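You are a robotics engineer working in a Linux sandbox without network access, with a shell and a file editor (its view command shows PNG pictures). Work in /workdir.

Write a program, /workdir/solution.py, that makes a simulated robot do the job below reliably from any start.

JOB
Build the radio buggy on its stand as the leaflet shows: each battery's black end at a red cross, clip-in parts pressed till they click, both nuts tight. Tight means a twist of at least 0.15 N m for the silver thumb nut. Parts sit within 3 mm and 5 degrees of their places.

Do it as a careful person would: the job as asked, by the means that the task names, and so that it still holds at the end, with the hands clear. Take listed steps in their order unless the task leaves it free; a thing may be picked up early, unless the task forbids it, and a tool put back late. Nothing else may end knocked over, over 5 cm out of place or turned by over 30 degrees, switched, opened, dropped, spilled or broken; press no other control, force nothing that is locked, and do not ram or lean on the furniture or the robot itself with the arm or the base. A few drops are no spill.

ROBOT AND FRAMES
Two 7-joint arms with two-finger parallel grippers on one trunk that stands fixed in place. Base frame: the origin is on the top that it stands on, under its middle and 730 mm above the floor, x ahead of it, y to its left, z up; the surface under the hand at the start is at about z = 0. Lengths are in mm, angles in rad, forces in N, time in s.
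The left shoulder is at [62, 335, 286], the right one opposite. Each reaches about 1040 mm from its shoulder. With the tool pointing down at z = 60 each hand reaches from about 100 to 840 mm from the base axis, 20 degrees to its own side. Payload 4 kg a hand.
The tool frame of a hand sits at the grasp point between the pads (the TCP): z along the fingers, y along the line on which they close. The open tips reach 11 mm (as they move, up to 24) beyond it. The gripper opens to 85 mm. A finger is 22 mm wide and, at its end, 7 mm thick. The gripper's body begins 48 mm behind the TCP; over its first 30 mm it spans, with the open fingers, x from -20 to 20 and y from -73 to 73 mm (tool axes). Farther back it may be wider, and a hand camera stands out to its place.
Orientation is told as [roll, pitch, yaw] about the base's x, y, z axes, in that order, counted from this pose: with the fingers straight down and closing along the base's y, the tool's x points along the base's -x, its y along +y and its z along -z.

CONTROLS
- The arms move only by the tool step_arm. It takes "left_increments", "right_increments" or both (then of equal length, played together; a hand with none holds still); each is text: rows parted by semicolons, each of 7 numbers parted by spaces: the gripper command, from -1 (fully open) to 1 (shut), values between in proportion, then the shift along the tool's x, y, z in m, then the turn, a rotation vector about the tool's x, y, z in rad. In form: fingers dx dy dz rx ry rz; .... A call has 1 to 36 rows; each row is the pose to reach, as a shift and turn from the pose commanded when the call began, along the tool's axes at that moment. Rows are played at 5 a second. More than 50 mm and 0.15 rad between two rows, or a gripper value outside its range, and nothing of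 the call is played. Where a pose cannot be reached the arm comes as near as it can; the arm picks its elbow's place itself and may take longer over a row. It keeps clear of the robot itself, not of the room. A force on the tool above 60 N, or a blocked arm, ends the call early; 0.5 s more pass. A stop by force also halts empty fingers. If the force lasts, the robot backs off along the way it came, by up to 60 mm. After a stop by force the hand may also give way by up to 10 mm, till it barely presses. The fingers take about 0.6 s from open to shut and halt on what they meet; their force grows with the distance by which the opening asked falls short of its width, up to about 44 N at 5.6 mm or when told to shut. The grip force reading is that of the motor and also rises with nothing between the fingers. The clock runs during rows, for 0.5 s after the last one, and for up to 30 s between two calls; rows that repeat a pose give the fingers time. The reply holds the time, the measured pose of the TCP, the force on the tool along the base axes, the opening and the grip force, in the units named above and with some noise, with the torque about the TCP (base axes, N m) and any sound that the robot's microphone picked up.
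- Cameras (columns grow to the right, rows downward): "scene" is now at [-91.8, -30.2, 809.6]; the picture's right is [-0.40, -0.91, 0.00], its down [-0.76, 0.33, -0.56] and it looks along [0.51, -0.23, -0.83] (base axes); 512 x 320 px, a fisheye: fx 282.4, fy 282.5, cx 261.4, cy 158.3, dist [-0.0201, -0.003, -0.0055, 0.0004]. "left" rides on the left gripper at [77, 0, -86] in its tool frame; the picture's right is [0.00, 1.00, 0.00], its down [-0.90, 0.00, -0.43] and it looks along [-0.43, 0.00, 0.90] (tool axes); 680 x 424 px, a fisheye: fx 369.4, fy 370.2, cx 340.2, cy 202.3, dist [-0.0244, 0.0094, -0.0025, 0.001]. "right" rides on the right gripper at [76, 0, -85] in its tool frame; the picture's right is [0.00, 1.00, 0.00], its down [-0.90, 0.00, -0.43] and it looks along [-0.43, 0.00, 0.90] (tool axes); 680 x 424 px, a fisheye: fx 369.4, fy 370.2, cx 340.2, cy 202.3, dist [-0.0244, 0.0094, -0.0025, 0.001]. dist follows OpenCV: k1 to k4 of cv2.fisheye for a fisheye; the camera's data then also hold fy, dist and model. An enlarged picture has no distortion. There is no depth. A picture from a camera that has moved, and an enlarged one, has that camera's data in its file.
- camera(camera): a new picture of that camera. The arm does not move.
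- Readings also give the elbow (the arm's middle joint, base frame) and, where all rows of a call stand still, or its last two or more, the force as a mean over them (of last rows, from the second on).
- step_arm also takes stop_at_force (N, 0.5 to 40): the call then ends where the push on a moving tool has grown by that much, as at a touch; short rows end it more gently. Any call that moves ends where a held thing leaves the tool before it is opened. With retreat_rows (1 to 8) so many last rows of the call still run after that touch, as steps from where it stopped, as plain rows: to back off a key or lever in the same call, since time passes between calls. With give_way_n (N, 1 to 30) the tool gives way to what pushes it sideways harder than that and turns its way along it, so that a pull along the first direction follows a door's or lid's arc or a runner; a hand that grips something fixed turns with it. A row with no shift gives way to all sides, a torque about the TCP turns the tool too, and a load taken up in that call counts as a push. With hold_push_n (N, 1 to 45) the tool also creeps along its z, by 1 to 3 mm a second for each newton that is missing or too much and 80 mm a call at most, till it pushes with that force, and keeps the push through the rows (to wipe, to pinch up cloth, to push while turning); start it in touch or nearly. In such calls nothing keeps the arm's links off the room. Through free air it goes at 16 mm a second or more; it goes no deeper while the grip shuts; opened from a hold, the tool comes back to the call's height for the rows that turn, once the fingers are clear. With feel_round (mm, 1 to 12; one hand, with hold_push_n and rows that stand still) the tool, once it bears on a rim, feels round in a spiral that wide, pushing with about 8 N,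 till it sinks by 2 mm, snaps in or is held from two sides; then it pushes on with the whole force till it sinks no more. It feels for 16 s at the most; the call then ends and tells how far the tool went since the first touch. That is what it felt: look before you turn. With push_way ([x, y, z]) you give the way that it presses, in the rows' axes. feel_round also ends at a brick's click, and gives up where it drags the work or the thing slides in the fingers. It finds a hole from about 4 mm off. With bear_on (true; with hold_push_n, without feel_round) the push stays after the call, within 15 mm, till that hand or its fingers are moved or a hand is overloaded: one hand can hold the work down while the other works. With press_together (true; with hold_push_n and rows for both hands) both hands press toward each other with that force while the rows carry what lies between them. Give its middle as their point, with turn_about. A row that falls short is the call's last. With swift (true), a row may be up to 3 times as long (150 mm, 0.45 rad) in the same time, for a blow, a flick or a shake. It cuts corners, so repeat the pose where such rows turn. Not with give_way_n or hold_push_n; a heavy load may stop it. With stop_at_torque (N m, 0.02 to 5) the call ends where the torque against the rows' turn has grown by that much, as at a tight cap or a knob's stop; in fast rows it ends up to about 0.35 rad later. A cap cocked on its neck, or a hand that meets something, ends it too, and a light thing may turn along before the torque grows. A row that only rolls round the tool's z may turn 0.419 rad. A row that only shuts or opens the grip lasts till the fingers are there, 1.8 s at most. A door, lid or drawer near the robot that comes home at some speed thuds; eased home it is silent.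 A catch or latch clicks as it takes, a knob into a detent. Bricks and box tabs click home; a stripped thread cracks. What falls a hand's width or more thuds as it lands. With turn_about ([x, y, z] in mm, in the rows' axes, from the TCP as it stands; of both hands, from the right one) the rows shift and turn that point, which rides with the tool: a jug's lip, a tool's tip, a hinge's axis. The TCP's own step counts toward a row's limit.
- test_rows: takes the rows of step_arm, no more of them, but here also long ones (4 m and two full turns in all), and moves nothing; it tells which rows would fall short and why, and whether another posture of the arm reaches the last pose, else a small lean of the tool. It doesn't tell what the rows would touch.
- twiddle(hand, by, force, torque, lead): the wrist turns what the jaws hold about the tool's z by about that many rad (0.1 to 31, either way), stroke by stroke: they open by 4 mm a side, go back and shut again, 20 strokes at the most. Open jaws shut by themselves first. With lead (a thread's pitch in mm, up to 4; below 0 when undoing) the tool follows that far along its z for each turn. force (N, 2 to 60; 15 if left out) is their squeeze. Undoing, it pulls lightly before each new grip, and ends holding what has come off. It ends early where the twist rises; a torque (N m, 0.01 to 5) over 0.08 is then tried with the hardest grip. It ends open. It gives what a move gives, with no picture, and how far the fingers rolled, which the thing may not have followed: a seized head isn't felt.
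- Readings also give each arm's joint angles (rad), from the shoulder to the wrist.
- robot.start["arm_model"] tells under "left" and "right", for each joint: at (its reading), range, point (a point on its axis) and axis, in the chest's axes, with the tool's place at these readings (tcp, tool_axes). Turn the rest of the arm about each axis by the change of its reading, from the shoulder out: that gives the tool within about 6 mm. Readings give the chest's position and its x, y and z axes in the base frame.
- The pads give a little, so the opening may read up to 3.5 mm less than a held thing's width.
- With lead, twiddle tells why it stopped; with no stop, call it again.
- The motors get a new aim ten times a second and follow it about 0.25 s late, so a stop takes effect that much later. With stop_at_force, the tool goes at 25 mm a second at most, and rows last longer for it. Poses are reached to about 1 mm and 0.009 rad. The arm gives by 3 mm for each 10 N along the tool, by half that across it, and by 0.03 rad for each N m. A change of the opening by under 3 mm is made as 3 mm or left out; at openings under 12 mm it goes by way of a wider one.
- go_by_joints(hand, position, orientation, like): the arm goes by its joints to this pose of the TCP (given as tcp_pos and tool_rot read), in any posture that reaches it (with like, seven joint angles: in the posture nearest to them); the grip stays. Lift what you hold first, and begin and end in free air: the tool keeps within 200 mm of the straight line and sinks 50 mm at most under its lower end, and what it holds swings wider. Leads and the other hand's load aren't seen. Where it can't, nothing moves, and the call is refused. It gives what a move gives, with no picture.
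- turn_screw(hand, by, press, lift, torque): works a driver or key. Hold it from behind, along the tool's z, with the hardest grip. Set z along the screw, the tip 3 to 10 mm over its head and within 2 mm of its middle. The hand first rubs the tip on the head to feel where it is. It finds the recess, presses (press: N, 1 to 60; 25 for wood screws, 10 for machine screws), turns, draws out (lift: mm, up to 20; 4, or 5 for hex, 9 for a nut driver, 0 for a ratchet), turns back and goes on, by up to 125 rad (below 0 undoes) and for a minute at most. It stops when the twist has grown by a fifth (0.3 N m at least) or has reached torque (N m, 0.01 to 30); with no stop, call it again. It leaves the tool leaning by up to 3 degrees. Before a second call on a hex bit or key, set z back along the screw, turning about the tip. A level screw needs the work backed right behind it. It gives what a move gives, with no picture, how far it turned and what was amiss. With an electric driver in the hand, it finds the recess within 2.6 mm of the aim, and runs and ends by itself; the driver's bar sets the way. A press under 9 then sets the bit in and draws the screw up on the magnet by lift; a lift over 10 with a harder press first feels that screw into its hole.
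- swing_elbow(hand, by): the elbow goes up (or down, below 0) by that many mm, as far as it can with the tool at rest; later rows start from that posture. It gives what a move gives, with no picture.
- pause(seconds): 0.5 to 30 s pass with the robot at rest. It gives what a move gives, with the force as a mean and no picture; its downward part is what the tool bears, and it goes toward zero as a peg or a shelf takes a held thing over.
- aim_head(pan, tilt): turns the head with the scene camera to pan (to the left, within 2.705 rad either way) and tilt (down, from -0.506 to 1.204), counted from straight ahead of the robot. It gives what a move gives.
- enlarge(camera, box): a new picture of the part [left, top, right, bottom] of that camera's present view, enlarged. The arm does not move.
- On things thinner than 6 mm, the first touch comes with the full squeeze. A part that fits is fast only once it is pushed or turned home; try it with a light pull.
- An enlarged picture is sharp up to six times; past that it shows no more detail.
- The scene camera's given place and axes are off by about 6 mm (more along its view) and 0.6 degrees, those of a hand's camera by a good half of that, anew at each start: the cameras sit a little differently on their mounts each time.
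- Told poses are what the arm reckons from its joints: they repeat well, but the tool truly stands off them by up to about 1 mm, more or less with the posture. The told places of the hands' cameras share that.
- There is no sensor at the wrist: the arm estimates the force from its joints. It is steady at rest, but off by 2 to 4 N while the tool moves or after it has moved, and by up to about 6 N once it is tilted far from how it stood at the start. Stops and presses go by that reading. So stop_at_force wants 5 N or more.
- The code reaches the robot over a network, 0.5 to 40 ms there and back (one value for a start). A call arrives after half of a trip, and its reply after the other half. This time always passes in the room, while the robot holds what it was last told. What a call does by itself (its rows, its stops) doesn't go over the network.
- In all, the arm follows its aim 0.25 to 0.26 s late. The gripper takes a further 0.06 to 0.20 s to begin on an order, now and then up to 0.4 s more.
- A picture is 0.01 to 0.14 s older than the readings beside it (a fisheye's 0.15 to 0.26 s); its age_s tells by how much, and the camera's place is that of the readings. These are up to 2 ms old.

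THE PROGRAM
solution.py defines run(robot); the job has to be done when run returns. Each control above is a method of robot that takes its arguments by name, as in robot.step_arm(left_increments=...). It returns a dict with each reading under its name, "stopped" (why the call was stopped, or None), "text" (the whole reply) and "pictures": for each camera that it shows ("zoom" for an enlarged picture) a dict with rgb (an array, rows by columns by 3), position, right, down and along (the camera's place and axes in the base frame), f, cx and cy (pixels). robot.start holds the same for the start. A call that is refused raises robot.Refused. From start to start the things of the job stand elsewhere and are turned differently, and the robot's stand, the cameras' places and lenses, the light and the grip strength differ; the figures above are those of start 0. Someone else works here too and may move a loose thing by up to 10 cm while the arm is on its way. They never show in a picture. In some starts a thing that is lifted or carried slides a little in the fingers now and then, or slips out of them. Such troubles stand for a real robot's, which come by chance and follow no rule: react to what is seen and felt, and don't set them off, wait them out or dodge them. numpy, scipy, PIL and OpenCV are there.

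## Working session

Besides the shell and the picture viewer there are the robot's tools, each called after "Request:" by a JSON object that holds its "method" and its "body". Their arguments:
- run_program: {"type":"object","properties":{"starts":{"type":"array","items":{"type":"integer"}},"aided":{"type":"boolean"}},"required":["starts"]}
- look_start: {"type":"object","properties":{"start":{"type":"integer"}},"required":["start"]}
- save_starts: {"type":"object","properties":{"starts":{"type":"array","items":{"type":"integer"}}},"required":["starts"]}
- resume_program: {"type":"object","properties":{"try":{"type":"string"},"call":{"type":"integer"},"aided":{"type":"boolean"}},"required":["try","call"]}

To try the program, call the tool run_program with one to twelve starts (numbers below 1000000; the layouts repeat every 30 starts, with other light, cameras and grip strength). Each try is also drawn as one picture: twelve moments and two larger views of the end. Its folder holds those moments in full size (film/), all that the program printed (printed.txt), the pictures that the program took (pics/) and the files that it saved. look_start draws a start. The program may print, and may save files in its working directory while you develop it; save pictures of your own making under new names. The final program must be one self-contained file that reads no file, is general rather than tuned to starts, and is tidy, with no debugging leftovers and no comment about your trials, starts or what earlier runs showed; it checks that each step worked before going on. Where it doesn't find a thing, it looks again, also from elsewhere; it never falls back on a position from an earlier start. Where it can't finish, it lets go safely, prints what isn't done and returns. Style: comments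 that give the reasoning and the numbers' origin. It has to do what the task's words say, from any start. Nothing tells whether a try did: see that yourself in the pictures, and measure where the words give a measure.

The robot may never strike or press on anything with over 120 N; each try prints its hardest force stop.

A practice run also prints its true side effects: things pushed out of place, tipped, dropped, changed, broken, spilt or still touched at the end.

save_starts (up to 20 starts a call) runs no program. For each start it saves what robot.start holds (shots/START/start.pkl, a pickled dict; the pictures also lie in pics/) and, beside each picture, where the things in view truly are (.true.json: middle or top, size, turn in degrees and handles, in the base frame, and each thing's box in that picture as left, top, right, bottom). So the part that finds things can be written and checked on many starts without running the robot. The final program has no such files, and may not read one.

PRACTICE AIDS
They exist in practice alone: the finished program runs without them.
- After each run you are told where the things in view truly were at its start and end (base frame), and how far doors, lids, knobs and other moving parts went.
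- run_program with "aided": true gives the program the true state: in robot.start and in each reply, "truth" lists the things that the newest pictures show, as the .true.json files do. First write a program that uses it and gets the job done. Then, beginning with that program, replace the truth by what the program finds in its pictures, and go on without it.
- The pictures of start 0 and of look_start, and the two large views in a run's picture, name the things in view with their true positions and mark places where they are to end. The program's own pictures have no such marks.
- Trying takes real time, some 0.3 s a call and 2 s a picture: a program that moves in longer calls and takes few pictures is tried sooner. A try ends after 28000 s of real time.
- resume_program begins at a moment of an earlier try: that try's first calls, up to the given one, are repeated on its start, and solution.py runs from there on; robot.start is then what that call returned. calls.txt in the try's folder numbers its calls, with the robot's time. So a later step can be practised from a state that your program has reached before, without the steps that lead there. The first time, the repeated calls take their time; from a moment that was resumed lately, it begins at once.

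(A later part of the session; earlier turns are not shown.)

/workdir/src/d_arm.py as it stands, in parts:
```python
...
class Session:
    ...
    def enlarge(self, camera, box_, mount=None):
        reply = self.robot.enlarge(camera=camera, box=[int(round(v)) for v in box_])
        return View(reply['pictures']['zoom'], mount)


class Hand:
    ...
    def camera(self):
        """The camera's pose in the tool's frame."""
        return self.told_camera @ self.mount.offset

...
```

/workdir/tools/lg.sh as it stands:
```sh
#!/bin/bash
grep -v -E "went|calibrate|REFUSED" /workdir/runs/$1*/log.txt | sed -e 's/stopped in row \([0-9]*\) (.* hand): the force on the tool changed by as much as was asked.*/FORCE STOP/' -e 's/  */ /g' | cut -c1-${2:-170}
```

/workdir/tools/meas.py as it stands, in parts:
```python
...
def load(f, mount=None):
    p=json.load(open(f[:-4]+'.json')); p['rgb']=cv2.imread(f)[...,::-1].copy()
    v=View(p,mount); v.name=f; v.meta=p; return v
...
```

```bash
cd /workdir && tools/lg.sh 022 220 && python3 tools/shown.py 022
```

```text
 397 0.0 plan thumb nut right 0.03 True 0.00 0.00
 400 872.6 look thumb nut 0.75 [-0.04 -0.46 0.08] [-0.12 -0.04 0. ]
 400 872.6 approach 0.38 0.00 19.97
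 403 877.0 grasp 26.00 25.60 [-0.21 0.14 -0.16] [-0.3 -1.1 1.2]
 405 878.1 in hand 0.76 [-1.04 0.14 0.43] [-0.12 1.04 -0.08]
 408 881.7 in hand 0.85 [-0.8 0. 1.81] [-0.04 0.78 -0.08]
 408 881.7 line up 0.00 [0. 0. 0.] [-0.57 0.85 20.32] [-0.74 0.23 -0.04]
 410 885.3 <step_arm> FORCE STOP
 410 885.3 down [-0.07 1.45 3.12] [-0.7 -0.5 2. ] [ 0.18 -0.21 0.06]
 411 950.5 <twiddle> fingers rolled: 15.01 | strokes: 6
 412 950.5 twiddled [0.43 2.85 0.72] 38.80 [ 0.6 -0.3 0.6] [ 0.16 -0.05 -0.2 ] [ 1.43 1.06 1.84 2.35 -1.04 1.4 -3.06]
 413 1022.7 <twiddle> fingers rolled: 15.533 | strokes: 6
 414 1022.7 twiddled [0.03 3.45 0.42] 38.80 [-0.5 -1.7 -0.3] [ 0.36 -0.21 -0.02] [ 1.46 0.83 1.65 2.34 -0.96 1.13 -3.07]
 415 1074.1 <twiddle> fingers rolled: 7.418 | strokes: 5 | stopped: the twist at the wrist rose to the torque asked for
 416 1074.1 twiddled [-1.07 2.75 -0.78] 38.80 [ 1.1 -0.2 -2.5] [ 0.18 0.18 -0.08] [ 1.09 0.33 0.83 2.35 -0.47 0.61 -0.99]
 419 1077.0 placed 0.82 [1.06 1.46 2.75] [-0.34 -0.13 -6.99]
CHECKPOINT 13 call 420 cpu 3
 420 1078.3 plan aerial right 0.66 True 0.26 0.26
 423 1095.8 look aerial 0.80 [-0.24 0.31 0.04] [0.29 0.02 0. ]
 423 1095.8 approach 0.28 0.01 2.93
 426 1100.0 grasp 12.40 11.80 [0.11 0.07 0.18] [0.4 0.4 0.5]
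 428 1101.2 in hand 0.91 [-0.36 -0.02 0.65] [ 0.11 0.58 -0.05]
 431 1105.6 in hand 0.86 [-0.33 0.01 0.73] [-0.12 0.56 -0.05]
 431 1105.6 line up 0.81 [0.12 0.33 1.9 ] [ 0.24 -0. 13.82] [-0.82 0.45 -0.32]
 433 1108.9 down [-0.06 -0.4 -1.08] [ 0.6 -0.6 -0.2] [ 0.06 0.09 -0.03]
 434 1110.6 pushed 8 [ 0.14 -0.3 -1.38] [-0.3 -1.4 7.4]
 435 1112.4 pushed 14 [ 0.24 -0.3 -1.58] [-1.1 -2.4 14. ]
 436 1114.1 <step_arm> heard: snap
 436 1114.1 pushed 20 [ 0.04 -0.5 -2.88] [-1.6 -3.9 19.9]
 437 1115.8 pushed 28 [ 0.14 -0.4 -2.88] [-3. -3.7 28.9]
 438 1116.8 eased [ 0.14 -0.6 -2.78] [-1.2 -1.2 10.3]
 441 1119.8 placed 0.92 [-0.17 0.65 0.74] [ 0.64 -0.11 -1.07]
CHECKPOINT 14 call 442 cpu 16
 442 1121.0 plan wing right 0.07 False 0.00 0.02
 446 1131.9 look wing 0.78 [ 0.18 -0.65 -0.36] [ 0.51 -0.12 -0.29]
 446 1131.9 approach 1.10 0.01 4.11
 449 1136.4 grasp 20.00 20 [ 0.34 -0.07 -0.13] [ 1. -0.8 0.7]
 451 1137.5 in hand 0.82 [-0.7 0.17 0.18] [0.09 0.84 0.11]
 456 1145.7 in hand 0.79 [ 0.09 -0.04 -0.13] [-0.16 0.32 -0.09]
 460 1150.7 plan wing left 1.67 True 0.54 0.79
 464 1163.2 look wing 0.76 [-0.11 0.31 0.16] [ 0.13 -0.32 0.07]
 464 1163.2 approach 0.52 0.01 1.98
 467 1167.5 grasp 20.00 20 [-0.51 0.19 0.3 ] [-1.3 0.2 1.6]
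 469 1168.6 in hand 0.73 [-0.54 0.37 0.3 ] [0.16 0.77 0.31]
 474 1178.7 in hand 0.94 [0.91 0.04 0.41] [-0.03 1.54 -0.18]
 474 1178.7 line up 0.80 [-0.47 -0.07 -3.63] [ 0.19 -2.2 46.66] [-1.74 0.3 0.19]
 476 1179.9 in hand 0.94 [0.2 0.07 0.14] [-0.11 0.58 -0.06]
 476 1179.9 line up 0.75 [-0.3 0.58 -0.58] [-0.33 0.01 36.66] [-0.99 -0.19 0.04]
 478 1181.0 in hand 0.94 [0.04 0.03 0.06] [-0.08 0.14 -0.07]
 478 1181.0 line up 0.85 [-1.08 0.76 -2.54] [ 0.1 -0.82 43.1 ] [ 0.17 -0.09 -0.09]
 480 1186.9 <step_arm> FORCE STOP
 480 1186.9 down [-0.4 -1.52 3.9 ] [1.5 2.5 3. ] [-0.49 0.3 0.05]
 481 1188.6 pushed 8 [-0.3 -1.72 3.5 ] [0.8 3.6 7.9]
 482 1190.3 pushed 14 [-0.4 -1.82 3.2 ] [ 0.2 5.8 15. ]
 483 1192.0 <step_arm> heard: snap
 483 1192.0 pushed 20 [-0.3 -1.32 2.2 ] [ 0.1 6.7 17.9]
 484 1193.8 pushed 28 [-0.1 -1.32 2.1 ] [-0.6 8. 27.6]
 485 1194.7 eased [-0.1 -1.42 2.1 ] [ 0.5 5.8 14.3]
 488 1197.8 placed 0.88 [ 0.25 -0.02 -0.21] [-0.21 -0.14 0.1 ]
 492 1208.8 <step_arm> FORCE STOP
 492 1208.8 touch [-0.36 0.3 0.23] [-0.6 1.7 1.2]
 493 1210.5 pressed 15 [-0.16 0. 0.13] [-2.6 4.9 14.9]
 494 1212.3 pressed 35 [ 0.04 -0.2 0.03] [-6.2 10. 36.3]
 496 1213.4 placed 0.85 [0.16 0.89 1.85] [ 0.79 -0.73 -0.21]
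CHECKPOINT 15 call 497 cpu 23
```

View /workdir/runs/022_start0/film.png

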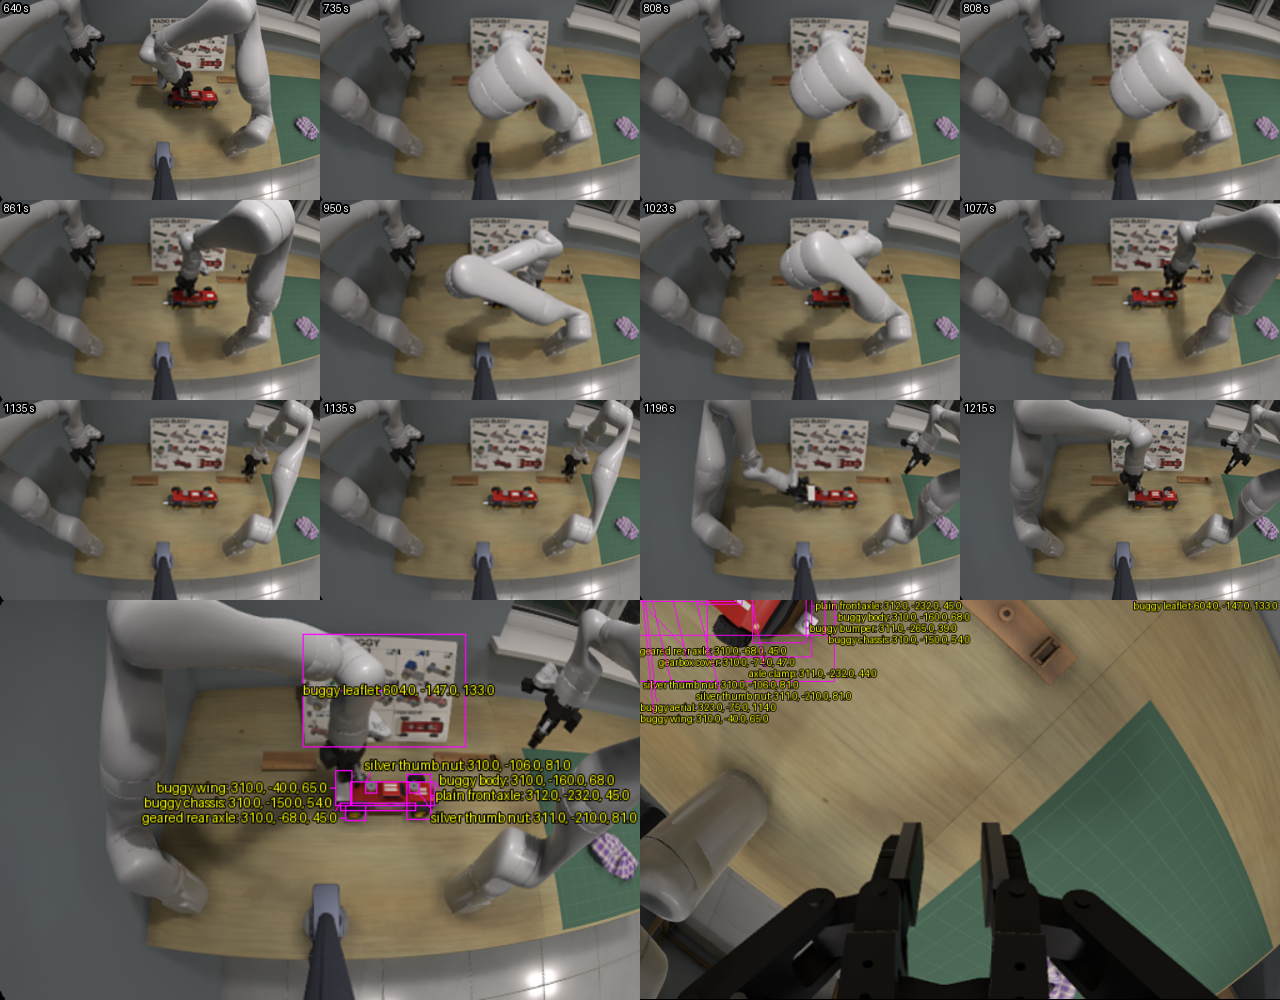

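View /workdir/view/a.png

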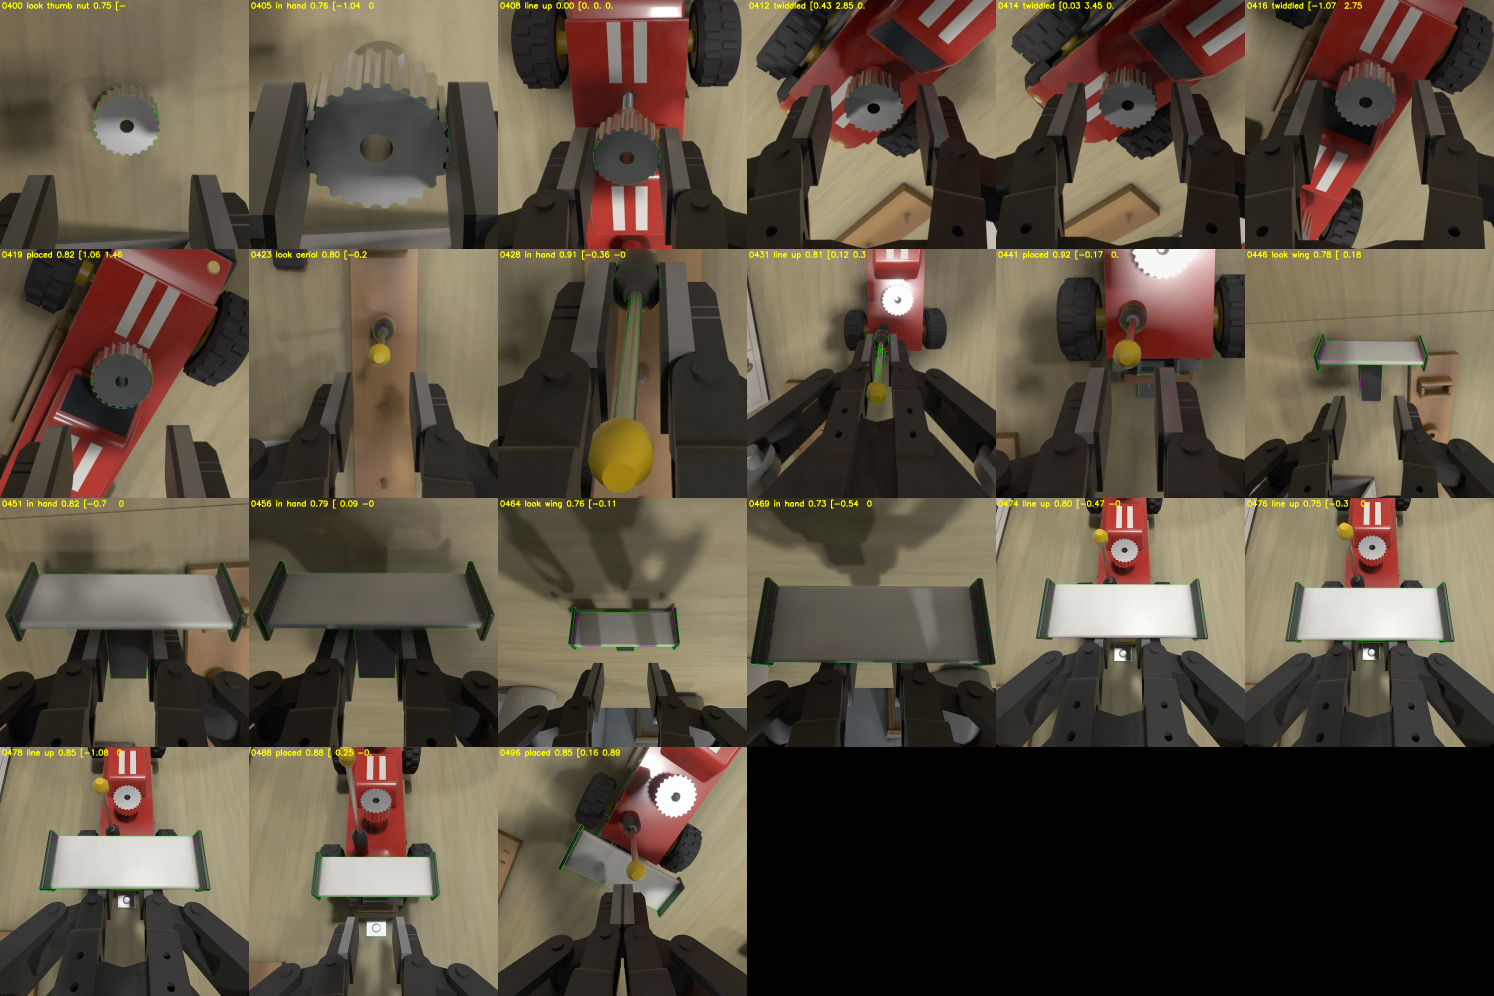

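Request:
{"method": "save_starts", "body": {"starts": [10,11,12,13,14,15,16,17,18,19]}}

```text
shots/10: start.pkl, pics/000_scene.true.json, pics/000_right.true.json, pics/000_left.true.json
shots/11: start.pkl, pics/000_scene.true.json, pics/000_right.true.json, pics/000_left.true.json
shots/12: start.pkl, pics/000_scene.true.json, pics/000_right.true.json, pics/000_left.true.json
shots/13: start.pkl, pics/000_scene.true.json, pics/000_right.true.json, pics/000_left.true.json
shots/14: start.pkl, pics/000_scene.true.json, pics/000_right.true.json, pics/000_left.true.json
shots/15: start.pkl, pics/000_scene.true.json, pics/000_right.true.json, pics/000_left.true.json
shots/16: start.pkl, pics/000_scene.true.json, pics/000_right.true.json, pics/000_left.true.json
shots/17: start.pkl, pics/000_scene.true.json, pics/000_right.true.json, pics/000_left.true.json
shots/18: start.pkl, pics/000_scene.true.json, pics/000_right.true.json, pics/000_left.true.json
shots/19: start.pkl, pics/000_scene.true.json, pics/000_right.true.json, pics/000_left.true.json
```

```bash
cd /workdir
ls shots shots/0 shots/0/pics; python3 -c "
import json
print(json.dumps(json.load(open('shots/0/pics/000_scene.true.json')))[:1200])"
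```

```text
shots:
0
1
10
11
12
13
14
15
16
17
18
19
2
3
4
5
6
7
8
9

shots/0:
pics
start.pkl

shots/0/pics:
000_left.json
000_left.png
000_left.true.json
000_right.json
000_right.png
000_right.true.json
000_scene.json
000_scene.png
000_scene.true.json
{"time_s": 0.0, "things": [{"name": "geared rear axle", "centre": [190.0, 74.0, 24.0], "size": [48.0, 108.0, 48.0], "yaw": -95.0, "tilt": 23, "foot_top_z": [-8.0, 55.0], "box": [179, 232, 202, 272]}, {"name": "plain front axle", "centre": [224.0, 175.0, 24.0], "size": [48.0, 108.0, 48.0], "yaw": -74.0, "tilt": 8, "foot_top_z": [-3.0, 51.0], "box": [141, 233, 172, 271]}, {"name": "buggy body", "centre": [208.0, -493.0, 16.0], "size": [220.0, 56.0, 33.0], "yaw": 37.0, "tilt": 0, "foot_top_z": [0.0, 33.0], "box": [318, 165, 358, 186]}, {"name": "toy motor", "centre": [392.0, 183.0, 8.0], "size": [15.0, 34.0, 20.0], "yaw": -114.0, "tilt": 90, "foot_top_z": [0.0, 15.0], "box": [138, 205, 149, 211]}, {"name": "gearbox cover", "centre": [401.0, 287.0, 14.0], "size": [46.0, 54.0, 29.0], "yaw": 111.0, "tilt": 0, "foot_top_z": [0.0, 29.0], "box": [105, 204, 125, 225]}, {"name": "axle clamp", "centre": [540.0, 205.0, 11.0], "size": [28.0, 54.0, 23.0], "yaw": -139.0, "tilt": 0, "foot_top_z": [0.0, 23.0], "box": [123, 167, 138, 183]}, {"name": "orange battery", "centre": [449.0, 225.0, 7.0], "size": [50.0, 14.0, 14.0], "yaw": -21.0, "tilt": 0, "foot_top_z": [0.0, 14.0], "box": [126, 191, 134, 2
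```

```bash
cd /workdir && cat > tools/tab.py <<'E'
import json,glob,collections
D=collections.defaultdict(list)
for n in range(20):
    T={}
    for f in glob.glob(f'shots/{n}/pics/*.true.json'):
        for t in json.load(open(f))['things']: T[(t['name'],*t['centre'])]=t
    T=list(T.values())
    yc=[t['centre'][1]+295 for t in T if t['name']=='buggy aerial']+[t['centre'][1] for t in T if t['name']=='buggy chassis']
    yc=yc[0] if yc else None
    print(n,yc,len(T),end=' | ')
    if yc is None: continue
    for t in T: D[t['name']].append((n,int(t['centre'][0]),int(t['centre'][1]-yc),int(t['centre'][2]),t['tilt'],t['size']))
print()
for k,v in D.items():
    print(k,v[0][-1],' '.join('%d:(%d,%d%s)'%(a[0],a[1],a[2],'' if (a[3],a[4])==collections.Counter((b[3],b[4]) for b in v).most_common(1)[0][0] or 'axle' in k and a[3]==24 and 'clamp' not in k else ',z%d,t%d'%a[3:5]) for a in v))
E
python3 tools/tab.py
python3 -c "
import cv2,numpy as np
ims=[cv2.imread(f'shots/{n}/pics/000_scene.png') for n in range(20)]
M=np.vstack([np.hstack(ims[4*r:4*r+4]) for r in range(5)]); cv2.imwrite('view/a.png',cv2.resize(M,None,fx=.85,fy=.85,interpolation=cv2.INTER_AREA))"
```

```text
0 -150.0 16 | 1 0.0 16 | 2 -150.0 16 | 3 50.0 16 | 4 -150.0 16 | 5 -150.0 16 | 6 -150.0 16 | 7 50.0 16 | 8 50.0 16 | 9 50.0 16 | 10 -150.0 16 | 11 -50.0 16 | 12 -150.0 16 | 13 -150.0 16 | 14 -150.0 16 | 15 -150.0 16 | 16 50.0 16 | 17 -150.0 16 | 18 -150.0 16 | 19 50.0 16 | 
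geared rear axle [48.0, 108.0, 48.0] 0:(190,224) 1:(198,87) 2:(235,222) 3:(175,129) 4:(281,216) 5:(188,132) 6:(141,127) 7:(170,89) 8:(198,153) 9:(249,231) 10:(140,159) 11:(207,181) 12:(174,112) 13:(267,204) 14:(283,205) 15:(283,224) 16:(184,166) 17:(235,178) 18:(267,195) 19:(286,203)
plain front axle [48.0, 108.0, 48.0] 0:(224,325) 1:(281,329) 2:(279,305) 3:(287,324) 4:(322,336) 5:(255,297) 6:(235,341) 7:(279,302) 8:(295,313) 9:(264,341) 10:(186,314) 11:(295,311) 12:(265,294) 13:(305,323) 14:(173,323) 15:(299,327) 16:(297,324) 17:(127,300) 18:(279,350) 19:(224,327)
buggy body [220.0, 56.0, 33.0] 0:(208,-343) 1:(202,-174) 2:(179,-15) 3:(251,-293) 4:(199,-292) 5:(179,-375) 6:(123,-370) 7:(175,-240) 8:(67,-194) 9:(138,-189) 10:(223,-332) 11:(240,-311) 12:(432,-456) 13:(255,-326) 14:(265,-193) 15:(155,56) 16:(197,-310) 17:(143,-329) 18:(211,-324) 19:(119,-226)
toy motor [15.0, 34.0, 20.0] 0:(392,333) 1:(236,431) 2:(97,43) 3:(287,240) 4:(174,131) 5:(408,474) 6:(286,440) 7:(343,515) 8:(216,-53) 9:(385,390) 10:(74,375) 11:(146,309) 12:(383,444) 13:(402,448) 14:(188,505) 15:(89,341) 16:(193,33) 17:(51,398) 18:(152,104) 19:(128,54)
gearbox cover [46.0, 54.0, 29.0] 0:(401,437) 1:(504,425) 2:(178,403) 3:(130,375) 4:(135,270) 5:(300,411) 6:(343,305) 7:(424,22) 8:(528,235) 9:(367,482) 10:(413,87) 11:(459,382) 12:(192,380) 13:(99,102) 14:(326,342) 15:(411,447) 16:(289,218) 17:(214,513) 18:(348,431) 19:(343,451)
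axle clamp [28.0, 54.0, 23.0] 0:(540,355) 1:(366,420) 2:(525,402) 3:(345,398) 4:(403,95) 5:(79,332) 6:(402,110) 7:(352,397) 8:(290,425) 9:(444,73) 10:(316,470) 11:(181,384) 12:(354,202) 13:(154,384) 14:(304,432) 15:(212,457) 16:(356,425) 17:(410,441) 18:(48,311) 19:(207,440)
orange battery [50.0, 14.0, 14.0] 0:(449,375) 0:(454,270,z17,t0) 0:(368,163,z7,t40) 1:(420,295,z19,t7) 1:(539,218) 1:(451,178,z17,t1) 2:(327,407) 2:(338,207) 2:(417,199,z18,t9) 3:(526,348) 3:(619,260) 3:(415,222,z17,t0) 4:(464,381) 4:(556,304) 4:(423,250,z17,t23) 5:(393,399) 5:(302,216) 5:(429,269,z17,t0) 6:(364,174) 6:(561,289) 6:(440,242,z17,t17) 7:(545,380) 7:(349,342,z7,t168) 7:(354,203) 8:(617,199) 8:(401,144,z7,t136) 8:(392,117) 9:(496,351,z7,t107) 9:(429,223,z17,t0) 9:(378,150) 10:(503,240) 10:(439,228,z17,t0) 10:(381,172) 11:(440,300,z17,t0) 11:(382,144) 11:(324,220) 12:(458,365) 12:(533,271) 12:(434,183,z17,t0) 13:(494,383) 13:(365,294,z7,t22) 13:(426,89) 14:(377,268,z7,t168) 14:(595,219) 14:(392,162) 15:(445,362) 15:(443,201,z18,t4) 15:(406,80) 16:(383,266) 16:(349,173,z7,t132) 16:(458,34) 17:(247,266) 17:(367,160,z13,t15) 17:(310,24) 18:(409,387,z7,t88) 18:(295,276) 18:(440,158,z7,t158) 19:(555,313) 19:(404,113) 19:(503,192)
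radio receiver [24.0, 36.0, 17.0] 0:(221,-35) 1:(237,-345) 2:(421,76) 3:(513,-311) 4:(195,5) 5:(347,-357) 6:(524,-292) 7:(209,-18) 8:(280,-273) 9:(390,-208) 10:(478,-75) 11:(362,-279) 12:(410,-116) 13:(221,52) 14:(278,-386) 15:(202,-269) 16:(478,-434) 17:(291,-80) 18:(371,28) 19:(469,47)
buggy bumper [28.0, 62.0, 14.0] 0:(382,-113) 1:(310,-374) 2:(251,-189) 3:(136,-76) 4:(594,-403) 5:(315,-234) 6:(476,-89) 7:(359,-383) 8:(586,-318) 9:(413,-75) 10:(378,-160) 11:(396,9) 12:(433,27) 13:(369,-372) 14:(361,-466) 15:(204,-169) 16:(151,-131) 17:(-48,-191) 18:(475,-376) 19:(279,-402)
silver thumb nut [26.0, 26.0, 28.0] 0:(364,-208) 0:(545,-284) 1:(454,-123) 1:(300,-291) 2:(384,-162) 2:(327,-199) 3:(385,-131) 3:(488,-171) 4:(417,6) 4:(341,-236) 5:(389,-40) 5:(559,-257) 6:(213,-80) 6:(383,-115) 7:(481,-159) 7:(571,-291) 8:(252,-157) 8:(398,-156) 9:(530,-221) 9:(280,-235) 10:(231,-120) 10:(488,-236,z11,t69) 11:(423,-105) 11:(630,-294) 12:(350,-210) 12:(224,-216) 13:(416,-79) 13:(380,-219) 14:(400,-6) 14:(386,-84) 15:(379,-80) 15:(317,-269) 16:(550,-278) 16:(276,-332) 17:(340,-232,z24,t0) 17:(480,-330) 18:(347,-157) 18:(545,-236) 19:(392,-111) 19:(364,-196)
buggy aerial [12.0, 12.0, 91.0] 0:(450,-295) 1:(450,-295) 2:(450,-295) 3:(450,-295) 4:(450,-295) 5:(450,-295) 6:(450,-295) 7:(450,-295) 8:(450,-295) 9:(450,-295) 10:(450,-295) 11:(450,-295) 12:(450,-295) 13:(450,-295) 14:(450,-295) 15:(450,-295) 16:(450,-295) 17:(350,-295) 18:(400,-295) 19:(450,-295)
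buggy wing [34.0, 89.0, 66.0] 0:(509,-364) 1:(525,-399) 2:(431,-421) 3:(443,-403,z16,t67) 4:(580,-423,z18,t92) 5:(476,-438) 6:(315,-442) 7:(543,-385) 8:(387,-396) 9:(486,-403,z16,t67) 10:(379,-396) 11:(208,-99) 12:(366,-294) 13:(251,-88) 14:(334,-287) 15:(324,-409) 16:(390,-222) 17:(284,-322) 18:(376,-94) 19:(247,-393)
buggy leaflet [420.0, 193.0, 265.0] 0:(604,3) 1:(614,-45) 2:(588,105) 3:(624,8) 5:(606,32) 6:(614,0) 8:(614,-46) 11:(600,-40) 12:(602,9) 13:(606,16) 14:(597,-49) 15:(597,22) 16:(617,7) 17:(502,-39) 18:(552,26) 19:(614,-65)
buggy chassis [236.0, 56.0, 52.0] 4:(310,0) 7:(310,0) 9:(310,0) 10:(310,0)
```

View /workdir/view/a.png

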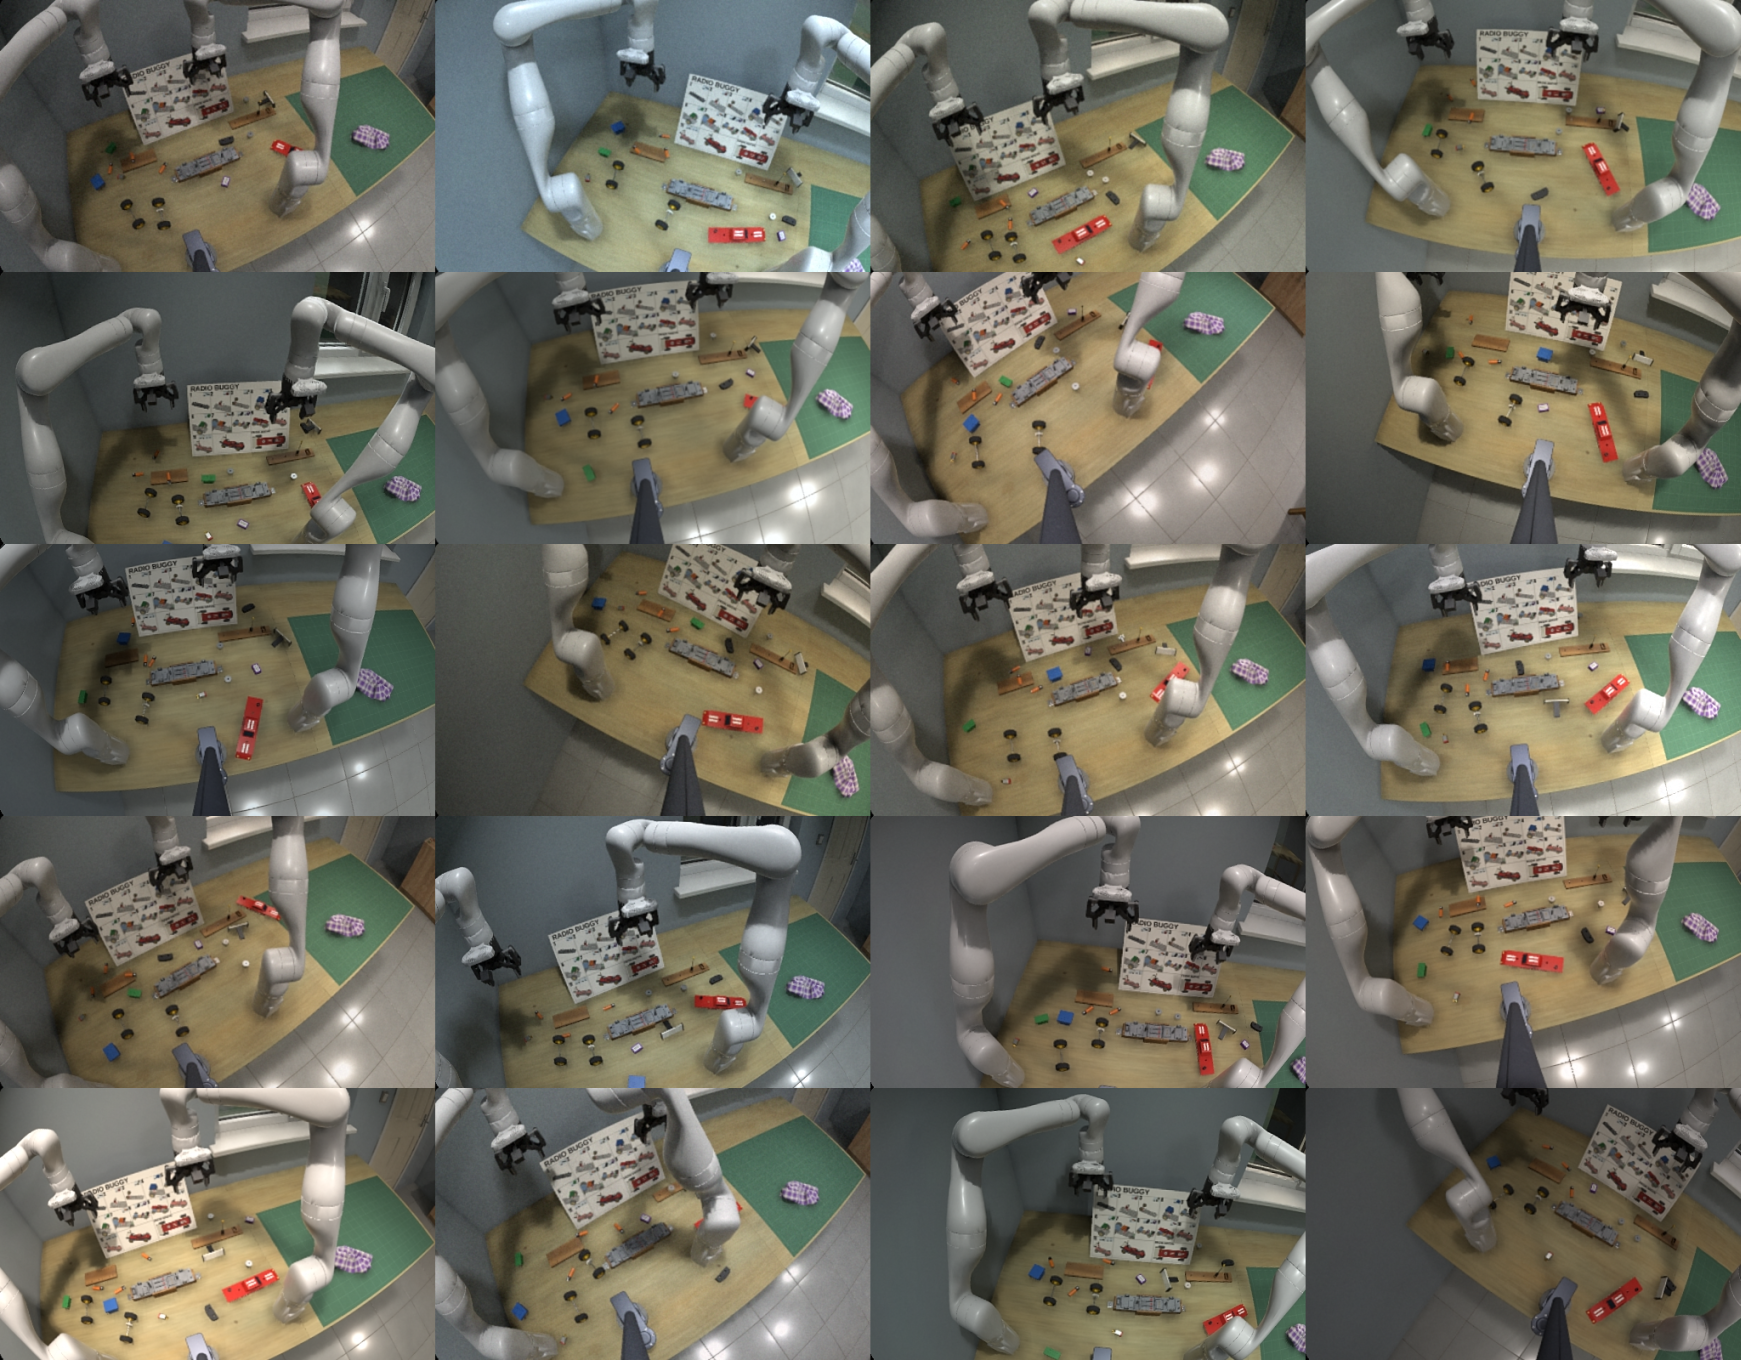

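```bash
cd /workdir && cat > solution.py <<'E'
import itertools, pickle, cv2
def run(robot):
    out = dict(start={k: v for k, v in robot.start.items()})
    r = robot.aim_head(pan=0, tilt=1.1)
    out['aimed'] = r
    if 'scene' not in r.get('pictures', {}):
        out['aimed_pic'] = robot.camera(camera='scene')
    out['tiles'] = []
    for u, v in itertools.product(range(0, 393, 98), (0, 100, 200)):
        r = robot.enlarge(camera='scene', box=[u, v, u + 120, v + 120])
        out['tiles'].append(r)
    pickle.dump(out, open('survey.pkl', 'wb'))
E
```

```text
(no output)
```

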